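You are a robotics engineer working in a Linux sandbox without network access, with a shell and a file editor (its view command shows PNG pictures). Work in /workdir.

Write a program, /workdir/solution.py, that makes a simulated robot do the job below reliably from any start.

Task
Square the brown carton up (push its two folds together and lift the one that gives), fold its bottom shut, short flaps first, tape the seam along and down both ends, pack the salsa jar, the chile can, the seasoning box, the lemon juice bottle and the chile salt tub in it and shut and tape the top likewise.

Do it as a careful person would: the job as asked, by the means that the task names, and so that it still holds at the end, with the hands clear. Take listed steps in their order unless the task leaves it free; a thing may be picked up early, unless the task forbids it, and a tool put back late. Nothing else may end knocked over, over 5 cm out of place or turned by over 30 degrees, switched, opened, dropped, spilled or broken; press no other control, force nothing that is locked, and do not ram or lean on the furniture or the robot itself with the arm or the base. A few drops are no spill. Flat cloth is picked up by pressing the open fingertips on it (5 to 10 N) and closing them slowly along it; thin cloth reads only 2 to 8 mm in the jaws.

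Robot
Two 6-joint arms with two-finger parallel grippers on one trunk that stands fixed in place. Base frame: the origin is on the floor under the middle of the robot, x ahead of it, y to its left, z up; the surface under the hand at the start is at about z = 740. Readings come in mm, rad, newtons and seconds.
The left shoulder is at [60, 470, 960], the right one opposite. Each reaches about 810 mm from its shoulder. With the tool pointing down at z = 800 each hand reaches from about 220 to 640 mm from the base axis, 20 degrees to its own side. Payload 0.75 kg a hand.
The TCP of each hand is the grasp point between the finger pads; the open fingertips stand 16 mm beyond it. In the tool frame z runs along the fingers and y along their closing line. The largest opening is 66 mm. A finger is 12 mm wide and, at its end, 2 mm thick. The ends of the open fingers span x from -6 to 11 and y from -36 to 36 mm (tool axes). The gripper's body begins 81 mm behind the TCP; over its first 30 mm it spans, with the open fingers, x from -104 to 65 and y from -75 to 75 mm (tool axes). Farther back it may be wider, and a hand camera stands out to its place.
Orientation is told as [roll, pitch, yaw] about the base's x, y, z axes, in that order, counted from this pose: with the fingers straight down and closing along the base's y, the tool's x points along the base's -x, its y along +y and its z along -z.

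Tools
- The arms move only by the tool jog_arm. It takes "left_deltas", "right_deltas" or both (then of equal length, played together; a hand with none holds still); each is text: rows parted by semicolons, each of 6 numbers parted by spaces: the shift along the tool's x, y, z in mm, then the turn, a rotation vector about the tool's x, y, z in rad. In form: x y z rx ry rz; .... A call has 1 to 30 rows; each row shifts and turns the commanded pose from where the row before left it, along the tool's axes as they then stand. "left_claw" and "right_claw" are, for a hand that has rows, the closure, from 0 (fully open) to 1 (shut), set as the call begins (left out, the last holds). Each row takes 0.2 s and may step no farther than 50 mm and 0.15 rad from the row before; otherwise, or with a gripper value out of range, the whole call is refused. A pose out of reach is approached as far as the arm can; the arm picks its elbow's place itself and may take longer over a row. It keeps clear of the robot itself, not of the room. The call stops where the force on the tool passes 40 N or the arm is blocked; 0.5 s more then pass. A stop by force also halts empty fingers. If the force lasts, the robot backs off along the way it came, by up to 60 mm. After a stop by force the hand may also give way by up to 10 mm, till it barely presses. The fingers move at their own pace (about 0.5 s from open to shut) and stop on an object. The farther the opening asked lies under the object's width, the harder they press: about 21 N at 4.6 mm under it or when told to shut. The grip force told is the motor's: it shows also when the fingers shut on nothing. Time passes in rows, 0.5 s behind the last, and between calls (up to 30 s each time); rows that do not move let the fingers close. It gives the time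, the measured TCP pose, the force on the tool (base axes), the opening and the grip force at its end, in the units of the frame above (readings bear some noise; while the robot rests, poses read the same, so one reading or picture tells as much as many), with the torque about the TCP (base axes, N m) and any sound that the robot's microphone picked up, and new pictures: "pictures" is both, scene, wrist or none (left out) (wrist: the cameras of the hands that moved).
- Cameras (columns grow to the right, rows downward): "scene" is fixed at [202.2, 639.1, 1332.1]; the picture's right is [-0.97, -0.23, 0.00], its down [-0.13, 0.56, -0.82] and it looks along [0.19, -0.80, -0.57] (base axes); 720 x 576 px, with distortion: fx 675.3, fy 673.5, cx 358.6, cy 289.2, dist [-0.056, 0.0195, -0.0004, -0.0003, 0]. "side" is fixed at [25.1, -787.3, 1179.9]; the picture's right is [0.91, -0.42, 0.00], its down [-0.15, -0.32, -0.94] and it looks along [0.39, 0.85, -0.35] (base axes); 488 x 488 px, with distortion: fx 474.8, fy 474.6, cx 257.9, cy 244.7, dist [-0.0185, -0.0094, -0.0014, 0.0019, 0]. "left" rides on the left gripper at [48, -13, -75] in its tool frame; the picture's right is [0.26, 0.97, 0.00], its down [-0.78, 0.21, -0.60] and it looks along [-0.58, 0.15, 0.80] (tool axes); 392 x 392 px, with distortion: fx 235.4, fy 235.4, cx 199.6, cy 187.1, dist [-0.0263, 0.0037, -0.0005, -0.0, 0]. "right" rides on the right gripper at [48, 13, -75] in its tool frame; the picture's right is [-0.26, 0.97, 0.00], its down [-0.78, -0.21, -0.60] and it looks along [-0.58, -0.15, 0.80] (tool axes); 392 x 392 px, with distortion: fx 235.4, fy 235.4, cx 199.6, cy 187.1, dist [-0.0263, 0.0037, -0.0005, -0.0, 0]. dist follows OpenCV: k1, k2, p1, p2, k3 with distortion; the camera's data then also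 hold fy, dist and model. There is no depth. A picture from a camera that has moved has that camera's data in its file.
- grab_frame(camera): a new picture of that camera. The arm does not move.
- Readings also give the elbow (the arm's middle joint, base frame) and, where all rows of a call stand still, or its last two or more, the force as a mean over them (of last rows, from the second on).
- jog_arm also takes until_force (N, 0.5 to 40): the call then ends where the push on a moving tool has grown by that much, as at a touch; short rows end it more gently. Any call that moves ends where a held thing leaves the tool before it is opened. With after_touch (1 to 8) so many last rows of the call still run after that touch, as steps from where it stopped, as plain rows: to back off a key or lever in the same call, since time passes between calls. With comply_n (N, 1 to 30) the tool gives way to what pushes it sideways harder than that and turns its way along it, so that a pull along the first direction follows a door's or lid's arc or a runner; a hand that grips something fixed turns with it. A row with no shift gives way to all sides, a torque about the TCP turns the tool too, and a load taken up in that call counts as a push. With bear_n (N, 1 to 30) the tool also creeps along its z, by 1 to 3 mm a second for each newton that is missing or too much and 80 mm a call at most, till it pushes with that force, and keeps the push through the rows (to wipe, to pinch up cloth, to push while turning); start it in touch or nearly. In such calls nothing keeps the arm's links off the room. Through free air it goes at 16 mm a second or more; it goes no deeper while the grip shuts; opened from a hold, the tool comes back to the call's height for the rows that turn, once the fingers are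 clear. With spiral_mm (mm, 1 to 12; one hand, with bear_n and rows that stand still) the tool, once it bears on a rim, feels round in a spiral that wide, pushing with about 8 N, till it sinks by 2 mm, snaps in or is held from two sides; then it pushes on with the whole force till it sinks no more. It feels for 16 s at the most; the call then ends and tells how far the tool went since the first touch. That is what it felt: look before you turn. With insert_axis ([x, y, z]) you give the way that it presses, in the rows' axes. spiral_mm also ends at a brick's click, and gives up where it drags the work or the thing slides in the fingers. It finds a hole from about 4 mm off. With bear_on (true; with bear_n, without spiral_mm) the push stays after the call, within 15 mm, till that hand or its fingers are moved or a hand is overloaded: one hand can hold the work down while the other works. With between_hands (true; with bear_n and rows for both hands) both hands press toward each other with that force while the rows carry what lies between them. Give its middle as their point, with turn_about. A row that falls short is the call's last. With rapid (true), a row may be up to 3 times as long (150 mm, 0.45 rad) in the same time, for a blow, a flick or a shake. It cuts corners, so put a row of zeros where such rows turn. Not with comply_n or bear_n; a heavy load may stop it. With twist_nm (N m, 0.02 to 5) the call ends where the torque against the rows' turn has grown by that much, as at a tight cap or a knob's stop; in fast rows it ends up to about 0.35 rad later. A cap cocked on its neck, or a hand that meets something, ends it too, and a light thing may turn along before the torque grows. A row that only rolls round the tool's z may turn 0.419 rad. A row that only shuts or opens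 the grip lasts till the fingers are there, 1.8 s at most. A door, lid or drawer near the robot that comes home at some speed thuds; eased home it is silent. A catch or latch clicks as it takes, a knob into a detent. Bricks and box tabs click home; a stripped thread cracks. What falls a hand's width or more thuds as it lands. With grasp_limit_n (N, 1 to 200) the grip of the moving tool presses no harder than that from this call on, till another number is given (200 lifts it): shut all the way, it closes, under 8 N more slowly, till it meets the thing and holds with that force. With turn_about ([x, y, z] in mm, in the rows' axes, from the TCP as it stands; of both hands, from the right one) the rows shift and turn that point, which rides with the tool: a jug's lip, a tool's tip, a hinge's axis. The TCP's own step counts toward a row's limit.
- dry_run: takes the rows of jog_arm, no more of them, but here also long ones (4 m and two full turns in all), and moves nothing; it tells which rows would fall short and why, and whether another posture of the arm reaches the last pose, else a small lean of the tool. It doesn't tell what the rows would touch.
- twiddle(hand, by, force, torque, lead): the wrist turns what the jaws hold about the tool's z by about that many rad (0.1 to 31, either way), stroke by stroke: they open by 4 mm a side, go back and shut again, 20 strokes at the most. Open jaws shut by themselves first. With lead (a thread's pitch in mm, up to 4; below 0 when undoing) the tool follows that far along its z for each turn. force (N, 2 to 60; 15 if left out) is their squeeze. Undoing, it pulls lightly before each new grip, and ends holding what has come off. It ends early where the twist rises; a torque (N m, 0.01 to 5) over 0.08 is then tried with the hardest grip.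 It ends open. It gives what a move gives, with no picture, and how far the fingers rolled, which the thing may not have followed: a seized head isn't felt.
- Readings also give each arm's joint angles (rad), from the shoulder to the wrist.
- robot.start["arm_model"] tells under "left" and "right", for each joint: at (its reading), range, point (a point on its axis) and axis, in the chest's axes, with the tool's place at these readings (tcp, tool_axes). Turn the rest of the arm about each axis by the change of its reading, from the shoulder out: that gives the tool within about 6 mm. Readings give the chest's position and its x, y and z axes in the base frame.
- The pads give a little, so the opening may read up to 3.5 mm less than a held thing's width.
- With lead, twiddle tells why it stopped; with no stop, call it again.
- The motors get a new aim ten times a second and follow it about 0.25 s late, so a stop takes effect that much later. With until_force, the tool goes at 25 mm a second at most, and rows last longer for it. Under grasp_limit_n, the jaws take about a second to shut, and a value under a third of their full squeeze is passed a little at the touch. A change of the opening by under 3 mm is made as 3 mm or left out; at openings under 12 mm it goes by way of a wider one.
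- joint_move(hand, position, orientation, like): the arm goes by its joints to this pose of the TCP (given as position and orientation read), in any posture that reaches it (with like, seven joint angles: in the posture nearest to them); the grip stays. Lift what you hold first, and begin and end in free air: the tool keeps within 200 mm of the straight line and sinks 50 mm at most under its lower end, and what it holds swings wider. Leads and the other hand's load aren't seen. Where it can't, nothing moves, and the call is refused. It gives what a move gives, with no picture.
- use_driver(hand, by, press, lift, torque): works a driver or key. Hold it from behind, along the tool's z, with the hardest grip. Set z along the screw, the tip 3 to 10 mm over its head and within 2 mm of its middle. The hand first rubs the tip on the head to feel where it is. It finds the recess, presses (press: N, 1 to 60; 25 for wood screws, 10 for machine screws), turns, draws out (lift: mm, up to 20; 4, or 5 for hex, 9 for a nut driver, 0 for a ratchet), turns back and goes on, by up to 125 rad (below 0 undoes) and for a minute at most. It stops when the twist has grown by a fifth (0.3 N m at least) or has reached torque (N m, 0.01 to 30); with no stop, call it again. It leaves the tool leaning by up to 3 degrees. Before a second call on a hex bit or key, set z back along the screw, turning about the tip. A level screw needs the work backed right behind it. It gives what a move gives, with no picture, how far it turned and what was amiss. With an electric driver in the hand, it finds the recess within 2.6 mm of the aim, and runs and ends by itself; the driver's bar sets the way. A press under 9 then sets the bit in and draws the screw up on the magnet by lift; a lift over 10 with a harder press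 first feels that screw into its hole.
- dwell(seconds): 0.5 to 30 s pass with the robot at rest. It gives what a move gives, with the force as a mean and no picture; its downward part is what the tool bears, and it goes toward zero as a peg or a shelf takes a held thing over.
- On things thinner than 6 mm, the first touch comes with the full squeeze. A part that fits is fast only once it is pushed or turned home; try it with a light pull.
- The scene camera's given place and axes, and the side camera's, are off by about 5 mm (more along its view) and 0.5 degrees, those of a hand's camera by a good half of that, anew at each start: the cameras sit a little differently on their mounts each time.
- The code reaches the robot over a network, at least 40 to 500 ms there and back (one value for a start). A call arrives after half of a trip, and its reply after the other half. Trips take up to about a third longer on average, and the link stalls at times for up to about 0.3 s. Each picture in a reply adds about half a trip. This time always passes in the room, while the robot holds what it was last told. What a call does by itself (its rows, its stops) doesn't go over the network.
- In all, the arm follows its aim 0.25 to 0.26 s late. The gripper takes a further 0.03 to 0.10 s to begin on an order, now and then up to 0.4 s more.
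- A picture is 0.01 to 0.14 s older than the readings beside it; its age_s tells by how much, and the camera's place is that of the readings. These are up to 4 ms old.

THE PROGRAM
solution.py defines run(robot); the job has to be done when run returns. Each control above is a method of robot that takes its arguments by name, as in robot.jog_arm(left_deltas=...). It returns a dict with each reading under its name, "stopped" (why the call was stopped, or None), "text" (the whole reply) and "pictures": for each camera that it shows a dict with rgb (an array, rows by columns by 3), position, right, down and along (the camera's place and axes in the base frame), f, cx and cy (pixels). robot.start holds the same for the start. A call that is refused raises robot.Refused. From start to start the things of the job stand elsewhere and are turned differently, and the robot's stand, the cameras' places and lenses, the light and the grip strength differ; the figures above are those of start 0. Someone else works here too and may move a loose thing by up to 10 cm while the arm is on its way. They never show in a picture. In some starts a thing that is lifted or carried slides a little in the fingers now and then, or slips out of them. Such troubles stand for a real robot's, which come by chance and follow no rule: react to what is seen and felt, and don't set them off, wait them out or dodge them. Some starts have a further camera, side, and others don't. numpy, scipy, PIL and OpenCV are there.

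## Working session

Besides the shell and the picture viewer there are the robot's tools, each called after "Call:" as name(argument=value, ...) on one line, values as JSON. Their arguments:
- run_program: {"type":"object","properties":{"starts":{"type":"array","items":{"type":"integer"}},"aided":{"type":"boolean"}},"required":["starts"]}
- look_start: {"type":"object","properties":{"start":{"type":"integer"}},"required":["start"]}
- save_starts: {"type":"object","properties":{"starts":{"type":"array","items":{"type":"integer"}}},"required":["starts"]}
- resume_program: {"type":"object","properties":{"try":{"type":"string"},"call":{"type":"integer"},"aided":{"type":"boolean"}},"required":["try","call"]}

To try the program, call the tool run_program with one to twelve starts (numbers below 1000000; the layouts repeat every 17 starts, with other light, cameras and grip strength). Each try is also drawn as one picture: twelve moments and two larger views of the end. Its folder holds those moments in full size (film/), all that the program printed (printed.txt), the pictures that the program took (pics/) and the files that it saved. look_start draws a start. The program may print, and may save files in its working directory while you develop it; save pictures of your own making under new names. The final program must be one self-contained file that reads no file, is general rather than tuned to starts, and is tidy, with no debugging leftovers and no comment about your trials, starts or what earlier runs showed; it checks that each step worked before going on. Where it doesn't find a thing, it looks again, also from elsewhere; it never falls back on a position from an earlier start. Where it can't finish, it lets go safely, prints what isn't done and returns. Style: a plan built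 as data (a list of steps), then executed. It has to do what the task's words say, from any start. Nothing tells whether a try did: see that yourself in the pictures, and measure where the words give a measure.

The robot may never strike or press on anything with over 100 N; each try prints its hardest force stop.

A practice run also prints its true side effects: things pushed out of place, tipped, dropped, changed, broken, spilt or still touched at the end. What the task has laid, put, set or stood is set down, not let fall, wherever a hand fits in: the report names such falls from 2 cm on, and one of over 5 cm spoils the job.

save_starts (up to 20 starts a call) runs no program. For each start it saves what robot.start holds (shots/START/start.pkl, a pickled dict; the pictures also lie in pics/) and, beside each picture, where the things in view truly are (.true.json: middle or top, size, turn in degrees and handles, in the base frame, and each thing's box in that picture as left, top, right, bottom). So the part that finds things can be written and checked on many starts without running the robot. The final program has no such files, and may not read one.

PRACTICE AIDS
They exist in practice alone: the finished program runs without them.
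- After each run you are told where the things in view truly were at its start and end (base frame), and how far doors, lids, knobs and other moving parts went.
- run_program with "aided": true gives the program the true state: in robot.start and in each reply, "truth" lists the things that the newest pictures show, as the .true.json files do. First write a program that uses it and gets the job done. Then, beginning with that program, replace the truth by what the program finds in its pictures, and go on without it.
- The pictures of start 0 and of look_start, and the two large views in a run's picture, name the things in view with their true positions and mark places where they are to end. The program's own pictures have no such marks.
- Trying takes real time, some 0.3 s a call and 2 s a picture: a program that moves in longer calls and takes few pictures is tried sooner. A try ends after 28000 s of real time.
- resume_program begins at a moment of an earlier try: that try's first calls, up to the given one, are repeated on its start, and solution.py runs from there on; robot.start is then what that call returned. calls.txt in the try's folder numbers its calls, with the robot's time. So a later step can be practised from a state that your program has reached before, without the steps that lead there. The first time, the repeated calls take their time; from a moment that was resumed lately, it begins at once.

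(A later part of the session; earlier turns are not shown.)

```bash
cd /workdir && cat solution.py && ls runs | tail -5
```

```text
import sys; sys.path.insert(0,'/workdir/dev')
from harness import *
def run(robot):
    job,k=begin(robot); rig=job.rig; fake=getattr(robot,'fake',0)
    if fake:
        B.Thing.find=lambda *a,**k:True; B.measure_gun=lambda j:(B.carry_gun(j,B.gun_hold(0,6,12,0)),1)[1]; globals()['gun_st']=lambda *a:0
        c=B.Rig.claw; B.Rig.claw=lambda s,o,**k:(c(s,o,**k),setattr(s.arms['right'],'gap',20))
    job.rest('left'); B.take_gun(job); gun_st(job,'up'); print(B.measure_gun(job))
    rig.travel(B.rolling(job,150,90),pace=0.8); print(B.measure_gun(job)); gun_st(job,'over')
    job.observe(hands=('left',)); B.hold_shut(job); belief(job)
    rig.go(B.rolling(job,10,45),step=20); rig.settle('right'); print(B.measure_gun(job)); gun_st(job,'a'); save(job,12)
    rig.go(B.rolling(job,10,14),step=10); rig.go(B.rolling(job,10,3),step=4); gun_st(job,'down')
    for u in (60,100,120): rig.go(B.rolling(job,u,3),step=6); gun_st(job,f'u{u}')
    for u,z in((122,-11),(113,-22),(111,-36),(111,-55)): rig.go(B.rolling(job,u,z),step=4); gun_st(job,f'z{-z}')
    save(job,12)
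    for n in(40,30,20): rig.go(B.rolling(job,111,-55,n),step=5,swing=0.04); gun_st(job,f'n{n}')
    for u,z in((140,-50),(175,-30),(215,0)): rig.go(B.rolling(job,u,z,30),step=7); gun_st(job,f'o{u}')
    rig.shift({'left':60.},step=10); gun_st(job,'free'); gun_st(job,'side','side'); save(job,12)
078_start7
079_start7
080_start7
081_start7
082_start7
```

```bash
cd /workdir && wc -l src/*.py && cat src/l_tape.py && cat dev/harness.py
```

```text
  144 src/a_math.py
   74 src/b_kin.py
   78 src/c_view.py
  141 src/d_carton.py
  177 src/e_fit.py
  284 src/f_rig.py
  110 src/g_things.py
  156 src/h_job.py
  125 src/i_carry.py
  152 src/j_square.py
  163 src/k_fold.py
   65 src/l_tape.py
   14 src/z_plan.py
 1683 total
GUN_GRIP, GUN_ROLLER = np.array([-93.8, -16.9, 29.0]), np.array([141.5, -50.5, 29.0])
GUN_IN_LINE = np.array([[0.0, 0.0, -1.0], [0.0, 1.0, 0.0], [1.0, 0.0, 0.0]])


def gun_grasp(gun):
    frame = about(2, rad(gun.yaw))
    return gun.foot + frame @ GUN_GRIP - UP, axes(-UP, x=-frame[:, 0])


def gun_hold(pivot, rock, slip, rise):
    """The gun's origin and axes in the tool's, when it has swung, rocked and slid so far from lying along the fingers."""
    frame = about(1, rad(pivot)) @ about(0, rad(rock)) @ GUN_IN_LINE
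    return np.array([0.0, 0.0, 8.0]) - frame @ (GUN_GRIP + [8 - slip, 0, rise]), frame


def carry_gun(job, hold):
    job.gun.hold = hold
    job.arms['right'].load = [hold[0] + solid.skin(14) @ hold[1].T for solid in job.gun.solids]


def measure_gun(job):
    """See from the outline of its red handle how the gun sits in the fingers. Tells whether it is there."""
    picture, (place, frame) = job.rig.picture('right'), job.arms['right'].pose
    pose = job.rig.calibration.camera(picture)
    picture.blind[:] = 0
    red = cv2.resize(2 * np.maximum(picture.evidence('red'), 0) - 1, None, fx=2, fy=2)
    handle = np.vstack([Block((-89, -16.9, 29), half).corners() for half in ((64, 7, 12), (61, 10, 12), (61, 7, 15))])

    def misfit(values):
        origin, axes_in_tool = gun_hold(*values)
        pixels = picture.project(place + (origin + handle @ axes_in_tool.T) @ frame.T, pose)[0]
        mask = np.zeros(red.shape, np.uint8)
        cv2.fillConvexPoly(mask, cv2.convexHull(np.rint((np.clip(pixels, -400, 900) * 2 + 0.5) * 16).astype(np.int32)), 1, shift=4)
        return -float(red[mask > 0].sum())

    starts = sorted(itertools.product(range(-24, 25, 8), (6,), range(-8, 41, 8), (-6, 0, 6)), key=misfit)[:2]
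    best = min((minimize(misfit, start, method='Nelder-Mead', options={
        'initial_simplex': np.array(start) + np.vstack([np.zeros(4), 3 * np.eye(4)]), 'xatol': 0.1, 'fatol': 20, 'maxfev': 200})
        for start in starts), key=lambda found: found.fun)
    if -best.fun < 12000 or job.arms['right'].gap < 12:
        return None
    carry_gun(job, gun_hold(*best.x))
    return best.x


def take_gun(job):
    """Take the lying gun by its handle, raise it about its nose, and let it swing down in line with the fingers."""
    rig, gun = job.rig, job.gun
    pick(job, gun, lambda: ('right', gun_grasp(gun)))
    (place, frame), ahead = job.arms['right'].target, heading(gun.yaw)
    job.arms['right'].load = []
    rig.go(*[{'right': (place + 246 * (ahead + mix(-ahead, UP, angle)) - angle / 2 * ahead, frame)} for angle in (15, 30, 45, 62)], step=15)
    rig.shift({'right': 85 * UP - 10 * ahead}, step=15)
    rig.claw({'right': 0}, rows=6, grasp_limit_n=13)
    rig.claw({'right': 0}, rows=3, grasp_limit_n=200)
    require(measure_gun(job) is not None, 'the tape gun is not in the hand')


def rolling(job, at, height, pitch=50.0, across=0.0):
    """The tool's pose that has the gun's roller so far along the seam and so high over it, the handle leading."""
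    middle, along, far = standing(job.carton)
    origin, axes_in_tool = job.gun.hold
    frame = axes(far, x=mix(-UP, -along, pitch)) @ axes_in_tool.T
    roller = middle + at * along + across * far + (55 + height) * UP
    return {'right': (roller - frame @ (origin + axes_in_tool @ GUN_ROLLER), frame)}
"""dev runner: runs PLAN steps, saves the job after each step for resumes, logs truth"""
import sys,types,pickle,glob,time,resource,traceback,os
import numpy as np
resource.setrlimit(resource.RLIMIT_CPU,(900,900))
B=types.ModuleType('built'); sys.modules['built']=B
for _f in sorted(glob.glob('/workdir/src/*.py')): exec(compile(open(_f).read(),_f,'exec'),B.__dict__)
globals().update({k:v for k,v in B.__dict__.items() if not k.startswith('__')})
np.set_printoptions(precision=1,suppress=True,linewidth=220)
f0=lambda a:','.join('%.0f'%x for x in np.ravel(a))
class Proxy:
    def __init__(s,robot): s.robot=robot; s.start=s.last=robot.start; s.Refused=robot.Refused; s.T={}; s.fresh={}; s.log=[]
    def __getattr__(s,n):
        if n.startswith('__'): raise AttributeError(n)
        def call(**k):
            r=getattr(s.robot,n)(**k); s.last=r if 'time_s' in r else s.last
            if n=='grab_frame': s.fresh={t['name']:t for t in r.get('truth') or []}; s.T.update(s.fresh)
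            if r.get('stopped'): print('  STOP',r['time_s'],r['stopped'][:150])
            for l in r.get('text','').split('\n'):
                if 'heard' in l or 'short' in l: print('  ',r['time_s'],l[:150])
            s.log.append((n,k,{a:b for a,b in r.items() if a not in('pictures','text')})); return r
        return call
def key(r): return np.r_[r['time_s']/1.5,np.r_[r['left_joint angles'],r['right_joint angles']]/.01]
def save(job,k):
    P=job.rig.robot; job.rig.robot=None
    if type(P.robot).__name__!='Fake':
        pickle.dump((job,k,P.T),open('job_%07.1f.pkl'%P.last['time_s'],'wb')); np.save('job_%07.1f.npy'%P.last['time_s'],key(P.last)); pickle.dump(P.log,open('log.pkl','wb'))
    job.rig.robot=P
B.Picture.__getstate__=lambda s:{k:v for k,v in s.__dict__.items() if k!='tones'}
def _set(s,d):
    s.__dict__.update(d); l=np.log(cv2.GaussianBlur(s.rgb.astype(np.float32),(0,0),0.8)+10); s.tones=np.dstack([l.mean(-1),l[...,0]-l[...,1],l[...,1]-l[...,2]])
B.Picture.__setstate__=_set
def load(run,t=None):
    fs=sorted(glob.glob(f'/workdir/runs/{run}*/job_*.pkl')); f=fs[-1] if t is None else min(fs,key=lambda f:abs(float(f[-11:-4])-t))
    return pickle.load(open(f,'rb'))
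def begin(robot):
    P=Proxy(robot)
    if 'job' in vars(robot): job,k,P.T=robot.job
    elif robot.start['time_s']==0: return B.Job(P),0
    else:
        d,f=min((np.abs(np.load(f)-key(robot.start)).max(),f) for f in sorted(glob.glob('/workdir/runs/*/job_*.npy'))[::-1]); print('state',f[14:],'%.1f'%d); assert d<2
        job,k,P.T=pickle.load(open(f[:-3]+'pkl','rb'))
    job.rig.robot=P; job.rig.note(robot.start); return job,k
def truth(job,tag='',cam=None):
    P=job.rig.robot
    if cam: P.grab_frame(camera=cam)
    T=P.fresh; c=T.get('brown carton'); o=f"{tag} t={P.last['time_s']:.0f} "
    if c: o+=f"C {f0(c['centre'])} y{c['yaw']:.0f} t{c['tilt']} "
    w=[180-t['now'] if 'back' in n else t['now'] for n,t in T.items() if n.endswith('wall')]
    if w: o+='a=%.0f'%w[0]
    o+=''.join(f" {''.join(x[0] for x in n.split()[2:4]).upper()}={t['now']:.0f}" for n,t in sorted(T.items()) if 'flap' in n and abs(t['now'])>2.5)
    for h in getattr(job,'watch',()):
        a=job.arms[h]; o+=f" |{h[0]} tip {f0(a.tip())} d{f0(a.target[0]-a.pose[0])} F{f0(a.force)} g{a.gap:.0f}"
    print(o)
def belief(job):
    c=job.carton
    if c is not None: print('   belief C',f0(c.plates()[0][0]),'y%.0f'%bearing(c.frame[:,0]),'up',c.frame[2].round(2),'a=%.0f'%c.angles['walls'],' '.join(f"{''.join(x[0] for x in n.split()).upper()}={a:.0f}" for n,a in sorted(c.angles.items()) if n!='walls' and abs(a)>2.5))
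def steps(job,k,last=99):
    P=job.rig.robot
    for i in range(k,min(last+1,len(B.PLAN))):
        name,fn,*a=B.PLAN[i]; c0=time.process_time(); t0=P.last['time_s']
        try: fn(job,*a)
        except Exception: print('FAILED',i,name); print(''.join(l[:150].strip()+' / ' for l in traceback.format_exc().splitlines()[3:] if '^^' not in l and '~~' not in l and 'a_math' not in l).replace('File "/workdir/src/','')); save(job,i); truth(job,'','scene'); belief(job); return False
        P.grab_frame(camera='scene'); save(job,i+1); truth(job,f"== {i} {name} ({P.last['time_s']-t0:.0f}s, cpu {time.process_time()-c0:.0f}) t={P.last['time_s']}"); belief(job)
    return True
def trace(job,hands='lr',cam='scene'):
    "truth after every Rig.go"
    go=B.Rig.go; job.watch=[h for h in HANDS if h[0] in hands]
    def g(s,*a,**k):
        r=go(s,*a,**k); truth(job,'  L%d'%[f.lineno for f in traceback.extract_stack() if 'f_rig' not in f.filename][-2],cam); return r
    B.Rig.go=g
def gun_truth(job):
    P=job.rig.robot; g=P.fresh.get('red tape gun')
    if not g or not g.get('handles'): return None
    c=np.array(g['centre']); d=np.array(g['handles'][0])-c; p,R=job.arms['right'].pose
    z=-R[:,0]; e=unit(-d); z=unit(z-e*(z@e)); f=np.cross(z,e); a=np.arctan2(16.9,93.8)
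    x=e*np.cos(a)-f*np.sin(a); Rg=np.column_stack([x,np.cross(z,x),z]); return c+Rg@[141.5,-50.5,0],Rg
def gun_st(job,tag,cam='scene'):
    P=job.rig.robot; r=P.grab_frame(camera=cam); G=gun_truth(job); a=job.arms['right']; p,R=a.pose; T=P.T
    from PIL import Image; Image.fromarray(r['pictures'][cam]['rgb']).save(tag+'.png')
    Mt=(np.array(T['brown carton']['centre'])+T['brown carton back wall']['centre'])/2; ut=heading(T['brown carton']['yaw']); ut*=-np.sign(ut[1])
    M,u,v=B.standing(job.carton); o,F=job.gun.hold; d=p+R@(o+F@B.GUN_ROLLER)-M
    s=f"{tag} t={P.last['time_s']:.0f} bel {f0([d@u,d@v,d[2]-55])}"
    if G: d=G[0]-Mt; s+=f" true {f0([d@ut,d@cross(UP,ut),d[2]-55])} n{np.degrees(np.arctan2(-G[1][2,1],-G[1][2,0])):.0f}"
    s+=f" M {f0(Mt)} y{T['brown carton']['yaw']:.0f} "+' '.join(f"{t['now']:.0f}" for n,t in sorted(T.items()) if 'flap' in n and abs(t['now'])>5 and ('front' in n or 'back' in n))
    print(s,'d',f0(a.target[0]-p),'F',f0(a.force),'g%.1f'%a.gap,[(n,t.get('centre'),t.get('size')) for n,t in P.fresh.items() if 'tape' in n and 'gun' not in n] or '')
```

```bash
cd /workdir && cat src/a_math.py src/b_kin.py src/c_view.py src/d_carton.py
```

```text
import itertools

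import cv2
import numpy as np
from scipy.optimize import minimize
from scipy.spatial.transform import Rotation

UP = np.array([0.0, 0.0, 1.0])
AHEAD = np.array([1.0, 0.0, 0.0])
HANDS = ('left', 'right')
SIDE = {'left': -1, 'right': 1}
OTHER = {'left': 'right', 'right': 'left'}
TOOL_AT_REST = np.diag([-1.0, 1.0, -1.0])


class Trouble(Exception):
    """A step did not work."""


def rad(degrees):
    return np.radians(degrees)


def unit(v):
    v = np.asarray(v, float)
    return v / np.linalg.norm(v)


def norm(v):
    return float(np.linalg.norm(v))


def cross(a, b):
    return np.array([a[1] * b[2] - a[2] * b[1], a[2] * b[0] - a[0] * b[2], a[0] * b[1] - a[1] * b[0]])


def turn(vector):
    """Rotation matrix of a rotation vector."""
    return cv2.Rodrigues(np.asarray(vector, float))[0]


def turn_of(matrix):
    """Rotation vector of a rotation matrix."""
    return Rotation.from_matrix(matrix).as_rotvec()


def about(axis, angle):
    """Rotation matrix about the x, y or z axis (0, 1, 2)."""
    c, s = np.cos(angle), np.sin(angle)
    i, j = (axis + 1) % 3, (axis + 2) % 3
    m = np.eye(3)
    m[i, i], m[i, j], m[j, i], m[j, j] = c, -s, s, c
    return m


def heading(degrees):
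    return np.array([np.cos(rad(degrees)), np.sin(rad(degrees)), 0.0])


def mix(a, b, degrees):
    """The direction that lies so many degrees from a toward b."""
    return np.cos(rad(degrees)) * np.asarray(a) + np.sin(rad(degrees)) * np.asarray(b)


def wrap(degrees, period=360):
    return (degrees + period / 2) % period - period / 2


def axes(z, x=None, y=None):
    """Axes with this z, and with x or y as near to the given one as can be."""
    z = unit(z)
    if x is None:
        x = cross(y, z)
    x = unit(x - z * np.dot(x, z))
    return np.column_stack([x, cross(z, x), z])


def line(a, b, step=30.0, swing=0.1, count=None):
    """Poses from a (left out) to b, evenly spaced."""
    w = turn_of(a[1].T @ b[1])
    count = count or max(1, int(np.ceil(max(norm(b[0] - a[0]) / step, norm(w) / swing))))
    return [(a[0] + (b[0] - a[0]) * k / count, a[1] @ turn(w * k / count)) for k in range(1, count + 1)]


def shifted(pose, change):
    """A pose moved along and turned about its own axes."""
    return pose[0] + pose[1] @ change[:3], pose[1] @ turn(change[3:])


def raised(pose, by):
    return pose[0] + np.asarray(by) * (UP if np.isscalar(by) else 1), pose[1]


def backed(pose, by):
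    """A tool's pose drawn back along its fingers."""
    return pose[0] - by * pose[1][:, 2], pose[1]


def tip_at(point, frame, side=0.0):
    """The tool's pose that brings the fingertips, or the tip that lies so far along the tool's y, to a point."""
    return point - frame @ [0.0, side, 16.0], frame


def level(v):
    return np.array([v[0], v[1], 0.0])


def bearing(v):
    return float(np.degrees(np.arctan2(v[1], v[0])))


def ramp(values, zero, one):
    return np.clip((values - zero) / (one - zero), 0, 1)


def require(condition, trouble):
    if not condition:
        raise Trouble(trouble)


class Block:
    """A box whose upright edges may be rounded, up to a cylinder."""

    def __init__(self, middle, half, frame=np.eye(3), rounding=0.0):
        self.middle, self.half = np.array(middle, float), np.array(half, float)
        self.frame, self.rounding = frame, rounding

    def distance(self, points):
        d = np.abs((points - self.middle) @ self.frame) - self.half
        x, y = d[..., 0] + self.rounding, d[..., 1] + self.rounding
        flat = np.hypot(np.maximum(x, 0), np.maximum(y, 0)) + np.minimum(np.maximum(x, y), 0) - self.rounding
        return np.hypot(np.maximum(flat, 0), np.maximum(d[..., 2], 0)) + np.minimum(np.maximum(flat, d[..., 2]), 0)

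    def corners(self):
        return self.middle + (np.array(list(itertools.product((-1, 1), repeat=3))) * self.half) @ self.frame.T

    def skin(self, spacing):
        """Points all over the box's faces."""
        grid = np.array(list(itertools.product(*[np.linspace(-1, 1, int(2 * h / spacing) + 2) for h in self.half])))
        return self.middle + (grid[np.abs(grid).max(1) == 1] * self.half) @ self.frame.T


TABLE_Z, LEDGE_Z = 740.0, 833.0
LEDGE = Block((-135, 0, 808), (300, 600, 25))
class Linkage:
    """Geometry of one arm: waist, shoulder, elbow, forearm roll, wrist pitch and wrist roll."""
    UPPER = np.array([59.55, 0.0, 300.0])
    FORE = 300.0
    HAND = 199.8
    FLANGE = np.array([[0.0, 0.0, 1.0], [0.0, 1.0, 0.0], [-1.0, 0.0, 0.0]])
    JOINTS = [0, 1, 3, 4, 5, 6]

    def __init__(self, hand, start):
        model = start['arm_model'][hand]
        self.side = SIDE[hand]
        self.shoulder = np.array(model['point'][1]) + np.round(start['chest position'])
        self.limits = np.array(model['range'])[self.JOINTS]

    def links(self, q):
        """Elbow, wrist, TCP and tool axes."""
        upper = about(2, self.side * q[0]) @ about(1, q[1])
        elbow = self.shoulder + upper @ self.UPPER
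        fore = upper @ about(1, q[2] - np.pi / 2)
        wrist = elbow + fore[:, 0] * self.FORE
        tool = fore @ about(0, self.side * q[3]) @ about(1, q[4]) @ about(0, self.side * q[5]) @ self.FLANGE
        return elbow, wrist, wrist + tool[:, 2] * self.HAND, tool

    def pose(self, q):
        return self.links(q)[2:]

    def postures(self, pose):
        """The joint angles that give a pose, whatever the limits: none, or one for each way of the wrist."""
        w = pose[0] - self.HAND * pose[1][:, 2] - self.shoulder
        span, upper = norm(w), norm(self.UPPER)
        if not 120 < span < upper + self.FORE - 0.5:
            return []
        slope = np.arctan2(np.hypot(w[0], w[1]), w[2])
        first = slope - np.arccos((upper ** 2 + span ** 2 - self.FORE ** 2) / (2 * upper * span))
        second = slope + np.arccos((self.FORE ** 2 + span ** 2 - upper ** 2) / (2 * self.FORE * span))
        waist, lift = np.arctan2(w[1], w[0]), first - np.arctan2(self.UPPER[0], self.UPPER[2])
        m = (about(2, waist) @ about(1, second - np.pi / 2)).T @ pose[1] @ self.FLANGE.T
        return [np.array([self.side * waist, lift, second - lift, self.side * np.arctan2(s * m[1, 0], -s * m[2, 0]),
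                          s * np.arccos(np.clip(m[0, 0], -1, 1)), self.side * np.arctan2(s * m[0, 1], s * m[0, 2])])
                for s in (1, -1)]

    def nearest(self, pose, q):
        """The joint angles for a pose that lie nearest to q, or None."""
        found = [q + wrap(other - q, 2 * np.pi) for other in self.postures(pose)]
        return min(found, key=lambda other: np.abs(other - q).sum()) if found else None

    def room(self, q):
        """How far (rad) a posture is from the limits, the stretched elbow and the straight wrist."""
        return min((q - self.limits[:, 0]).min(), (self.limits[:, 1] - q).min(), abs(q[4]), q[2] - 0.2)

    def posture(self, pose):
        """The joint angles for a pose with the wrist bent the usual way, or None."""
        found = self.postures(pose)
        return found[0] if found else None

    def jacobian(self, q):
        """How the TCP moves with each joint (mm per rad)."""
        return np.array([self.pose(q + step)[0] - self.pose(q - step)[0] for step in np.eye(6) * 1e-4]).T / 2e-4


def finger_points(gap, side, backs=(0, 60, 85), across=(-1, 1)):
    """Points that span one finger, in the tool's axes."""
    return np.array([(x * min(6 + 0.38 * back, 28), side * (gap / 2 + y), 16 - back) for back in backs for x in across
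                     for y in (0.1 * min(back, 60), 2 + 0.42 * min(back, 60))])


PALM = {hand: [Block((0, 0, -80.5), (22, 75, 11.5)), Block((54.5, 13 * SIDE[hand], -77.5), (10.5, 10, 11.5)),
               Block((-67, 0, -109), (45, 33, 20)), Block((0, 0, -161), (35, 32, 69))] for hand in HANDS}
PALM_POINTS = {hand: np.vstack([block.skin(16) for block in PALM[hand]]) for hand in HANDS}


def hand_points(hand, gap):
    """Points all over a hand, in the tool's axes."""
    return np.vstack([finger_points(gap, side, range(0, 85, 7), (-1, 0, 1)) for side in (-1, 1)] + [PALM_POINTS[hand]])
class Picture:
    """One picture with its camera's lens and its place as told."""

    def __init__(self, camera, data, joints, cast):
        self.camera, self.joints, self.cast = camera, joints, cast
        self.rgb = np.ascontiguousarray(data['rgb'])
        u, _, vt = np.linalg.svd(np.column_stack([data['right'], data['down'], data['along']]))
        self.told = (np.array(data['position'], float), u @ vt)
        self.focal = np.array([data['f'], data.get('fy', data['f'])], float)
        self.middle = np.array([data['cx'], data['cy']], float)
        self.lens = np.array(data.get('dist', np.zeros(5)), float)
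        self.size = np.array(self.rgb.shape[1::-1])
        logs = np.log(cv2.GaussianBlur(self.rgb.astype(np.float32), (0, 0), 0.8) + 10)
        r, g, b = logs[..., 0], logs[..., 1], logs[..., 2]
        self.tones = np.dstack([(r + g + b) / 3, r - g, g - b])
        self.blind = np.zeros(self.rgb.shape[:2], np.uint8)

    def project(self, points, pose):
        """Pixels of points, and their depths."""
        local = (points - pose[0]) @ pose[1]
        depth = local[..., 2]
        x, y = local[..., 0] / np.maximum(depth, 1), local[..., 1] / np.maximum(depth, 1)
        k1, k2, p1, p2, k3 = self.lens
        rr = np.minimum(x * x + y * y, 2.5)
        gain = 1 + rr * (k1 + rr * (k2 + rr * k3))
        bent = np.stack([x * gain + 2 * p1 * x * y + p2 * (rr + 2 * x * x),
                         y * gain + p1 * (rr + 2 * y * y) + 2 * p2 * x * y], -1)
        return bent * self.focal + self.middle, depth

    def rays(self, pixels, pose):
        matrix = np.array([[self.focal[0], 0, self.middle[0]], [0, self.focal[1], self.middle[1]], [0, 0, 1]])
        flat = cv2.undistortPoints(np.asarray(pixels, float).reshape(-1, 1, 2), matrix, self.lens).reshape(-1, 2)
        rays = np.c_[flat, np.ones(len(flat))] @ pose[1].T
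        return rays / np.linalg.norm(rays, axis=1, keepdims=True)

    def sample(self, image, pixels):
        """Values of an image at pixels (rows by columns by 2)."""
        pixels = np.clip(pixels, -5, 2000).astype(np.float32)
        return cv2.remap(image, pixels[..., 0], pixels[..., 1], cv2.INTER_LINEAR, borderMode=cv2.BORDER_REPLICATE)

    def shows(self, pixels, depth, border=3):
        """Which pixels lie in the picture and not behind the fingers."""
        inside = (depth > 60) & ((pixels >= border) & (pixels < self.size - border)).all(-1)
        at = np.clip(pixels, 0, self.size - 1).astype(int)
        return inside & (self.blind[at[..., 1], at[..., 0]] == 0)

    def hide(self, points, pose, margin):
        """Mark what a convex body with these corners covers."""
        pixels, depth = self.project(points, pose)
        pixels = pixels[depth > 8]
        if len(pixels) > 2:
            hull = cv2.convexHull(np.clip(pixels, -3000, 3000).astype(np.int32))
            cv2.fillConvexPoly(self.blind, hull, 1)
            cv2.polylines(self.blind, [hull], True, 1, 2 * margin)

    def edge_maps(self, reach):
        """For eight directions, how much an edge runs that way near each pixel."""
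        across, down = (cv2.Sobel(self.tones, -1, *order) * np.float32([0.25, 0.6, 0.25]) for order in ((1, 0), (0, 1)))
        maps = []
        for angle in np.arange(8) * np.pi / 8:
            strength = ((down * np.cos(angle) - across * np.sin(angle)) ** 2).sum(-1).astype(np.float32)
            maps.append(strength / (strength + 0.1 ** 2))
        disc = cv2.getStructuringElement(cv2.MORPH_ELLIPSE, (2 * reach + 1,) * 2)
        maps = [cv2.blur(cv2.dilate(np.maximum(maps[k] - maps[k - 4], 0), disc), (reach + 1,) * 2) for k in range(8)]
        return np.array(maps)

    def evidence(self, colour):
        """For each pixel: 1 where it has a colour, -1 where it is wood or card, 0 where it tells nothing."""
        red, yellow = self.tones[..., 1] - self.cast[0], self.tones[..., 2] - self.cast[1]
        shares = {'red': lambda: ramp(red - yellow, 0.1, 0.4) * ramp(red, 0.35, 0.6),
                  'orange': lambda: ramp(red, 0.32, 0.45) * ramp(yellow, 0.48, 0.72),
                  'yellow': lambda: ramp(yellow - red, 0.28, 0.52) * ramp(red, -0.15, 0.0),
                  'green': lambda: ramp(red, 0.05, -0.2) * ramp(yellow, 0.15, 0.35),
                  'blue': lambda: ramp(red + yellow, 0.1, -0.25),
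                  'black': lambda: ramp(np.abs(red - 0.06) + np.abs(yellow - 0.1), 0.4, 0.22) * ramp(self.tones[..., 0], 4.9, 4.6),
                  'grey': lambda: 0.8 * ramp(np.abs(red - 0.05) + np.abs(yellow - 0.11), 0.27, 0.15)}
        brown = ramp(red + yellow, 0.31, 0.43) * ramp(red + yellow, 1.15, 0.85) * ramp(np.abs(yellow - red - 0.14), 0.38, 0.18)
        return ((shares[colour]() - brown) * (self.blind == 0)).astype(np.float32)
CARD = 3.7
LONG, SHORT = 210.0, 140.0
WALLS = ('front', 'right', 'back', 'left')
FLAPS = [f'{wall} {end}' for end in ('bottom', 'top') for wall in WALLS]
LEDGE_PLATE = (LEDGE.middle[None], LEDGE.frame[None], LEDGE.half[None])


class Carton:
    """The carton as twelve plates.

    Its own axes: x along the front wall to the right, y toward the top flaps, z from the front wall to the back.
    Its origin is the middle of the tube. Angles are in degrees: 'walls' is 90 when squared, a flap 90 when shut.
    """

    def __init__(self, middle, frame, angles):
        self.middle, self.frame, self.angles = np.array(middle, float), frame, {**dict.fromkeys(FLAPS, 0.0), **angles}

    def changed(self, changes):
        """The carton with 'x', 'y', 'z', 'roll', 'pitch', 'yaw' (base axes) or its angles changed by so much."""
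        angles = {name: angle + changes.get(name, 0.0) for name, angle in self.angles.items()}
        x, _, z = self.frame.T
        shear = (mix(x, z, angles['walls']) - mix(x, z, self.angles['walls'])) * SHORT / 2
        shift, swing = ([changes.get(name, 0.0) for name in names] for names in ('xyz', ('roll', 'pitch', 'yaw')))
        return Carton(self.middle + shift + shear, turn(rad(swing)) @ self.frame, angles)

    def set(self, angles):
        return self.changed({name: angle - self.angles[name] for name, angle in angles.items()})

    def blocks(self):
        return [Block(middle, half, frame) for middle, frame, half in zip(*self.plates())]

    def plates(self):
        """Middles, axes (along the hinge, away from it, outward) and half sizes of walls and flaps."""
        x, y, z = self.frame.T
        slant = mix(x, z, self.angles['walls'])
        middles, frames, halves = [], [], []
        for along, length, offset in ((x, LONG, -slant * SHORT / 2), (slant, SHORT, x * LONG / 2),
                                      (-x, LONG, slant * SHORT / 2), (-slant, SHORT, -x * LONG / 2)):
            out = -cross(along, y)
            middles.append(self.middle + offset + out * CARD / 2)
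            frames.append(np.column_stack([along, y, out]))
            halves.append((length / 2, 53.0 if length == LONG else 49.0, CARD / 2))
        for k, name in enumerate(FLAPS):
            along, _, out = frames[k % 4].T
            way = y if k >= 4 else -y
            angle = self.angles[name]
            away = mix(way, -out, angle)
            middles.append(middles[k % 4] + way * halves[k % 4][1] + away * 35.5)
            frames.append(np.column_stack([along, away, mix(out, way, angle)]))
            halves.append((halves[k % 4][0] - 3.0, 35.0, CARD / 2))
        return np.array(middles), np.array(frames), np.array(halves)


def flat_carton(middle, yaw):
    along = heading(yaw)
    height = TABLE_Z + CARD + SHORT / 2 * np.sin(rad(2.0))
    return Carton(level(middle) + height * UP, axes(UP, x=along), {'walls': 2.0})


def hidden(points, eye, plates, shrink=0.4):
    """Which points lie behind a plate, seen from the eye."""
    middles, frames, halves = plates
    start = np.einsum('pij,pni->pnj', frames, points[None] - middles[:, None])
    ray = np.einsum('pij,pi->pj', frames, eye - middles)[:, None] - start
    ray[np.abs(ray) < 1e-9] = 1e-9
    half = (halves - shrink)[:, None]
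    a, b = (-half - start) / ray, (half - start) / ray
    enter, leave = np.minimum(a, b).max(-1), np.maximum(a, b).min(-1)
    return ((enter < leave) & (leave > 0) & (enter < 1)).any(0)


class Outline:
    """Points on the edges of the carton that one picture shows."""

    def __init__(self, picture, pose, plates, spacing=9.0, whole=False):
        middles, frames, halves = plates
        index, local, along, inward, hinge = [], [], [], [], []
        for k, half in enumerate(halves):
            eye = (pose[0] - middles[k]) @ frames[k]
            face = np.sign(eye[2])
            for axis, sign in itertools.product((0, 1), (-1, 1)):
                joined = k < 4 or (axis == 1 and sign < 0)
                if k < 4 and axis == 1:
                    continue
                count = max(3, int(2 * half[1 - axis] / spacing))
                points = np.zeros((count, 3))
                points[:, axis] = sign * half[axis]
                points[:, 1 - axis] = np.linspace(-1, 1, count) * (half[1 - axis] - 4)
                rim_shows = sign * eye[axis] > half[axis]
                points[:, 2] = half[2] * (-face if rim_shows and not joined else face)
                index += [k] * count
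                local.append(points)
                along += [np.eye(3)[1 - axis]] * count
                inward += [-sign * np.eye(3)[axis]] * count
                hinge += [joined] * count
        self.index, self.local, self.hinge = np.array(index), np.vstack(local), np.array(hinge)
        points = self.points(plates)
        pixels, depth = picture.project(points, pose)
        tangent, inner = (picture.project(points + np.einsum('nij,nj->ni', frames[self.index], np.array(way)), pose)[0]
                          - pixels for way in (along, inward))
        length = np.linalg.norm(tangent, axis=1)
        keep = picture.shows(pixels, depth) & ~hidden(points, pose[0], LEDGE_PLATE, -4.0)
        keep = whole | keep & (length > 0.25 * picture.focal[0] / np.maximum(depth, 1))
        keep[keep] = ~hidden(points[keep], pose[0], plates)
        self.along = np.einsum('nij,nj->ni', frames[self.index], np.array(along))[keep]
        self.index, self.local, self.hinge = self.index[keep], self.local[keep], self.hinge[keep]
        self.pixels, self.tangent = pixels[keep], tangent[keep] / length[keep, None]
        self.normal = self.tangent[:, ::-1] * [1, -1]
        self.normal *= np.where((self.normal * inner[keep]).sum(1) > 0, -1, 1)[:, None]
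        self.picture = picture

    def points(self, plates):
        return plates[0][self.index] + np.einsum('nij,nj->ni', plates[1][self.index], self.local)

    def response(self, reach):
        """How much the picture looks like an edge of card at each whole pixel across each point (0 to 1)."""
        picture = self.picture
        steps = np.arange(-reach - 3, reach + 4)
        grid = self.pixels[:, None] + steps[None, :, None] * self.normal[:, None]
        tones = sum(picture.sample(picture.tones, grid + shift * self.tangent[:, None]) for shift in (-3, -1, 1, 3)) / 4
        jump = (tones[:, 4:-2] - tones[:, 2:-4]) * [1.0, 2.5, 1.0]
        edge = np.linalg.norm(jump, axis=-1)
        light = tones[..., 0]
        crease = np.maximum(np.minimum(light[:, :-6], light[:, 6:]) - light[:, 3:-3], 0)
        strength = np.where(self.hinge[:, None], np.maximum(edge, 2.5 * crease), edge)
        card = (tones[:, :-6, 1] + tones[:, :-6, 2] > 0.15) | (tones[:, :-6, 0] > 5.3)
        seen = picture.shows(grid[:, 3:-3], np.full(strength.shape, 100.0))
        return strength ** 2 / (strength ** 2 + 0.07 ** 2) * card * seen, strength

    def match(self, sigma):
        """Where the edges are found (pixels along the normals) and how sure that is."""
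        reach = int(np.ceil(2.5 * sigma)) + 1
        score, strength = self.response(reach)
        offsets = np.arange(-reach, reach + 1)
        peak = np.zeros(score.shape, bool)
        peak[:, 1:-1] = (strength[:, 1:-1] >= strength[:, :-2]) & (strength[:, 1:-1] > strength[:, 2:])
        score = score * peak
        best = np.clip((score * np.exp(-0.5 * (offsets / (1.5 * sigma)) ** 2)).argmax(1), 1, 2 * reach - 1)
        rows = np.arange(len(best))
        a, b, c = (strength[rows, best + k] for k in (-1, 0, 1))
        return offsets[best] + np.clip(0.5 * (a - c) / np.minimum(a - 2 * b + c, -1e-6), -0.5, 0.5), score[rows, best]
```

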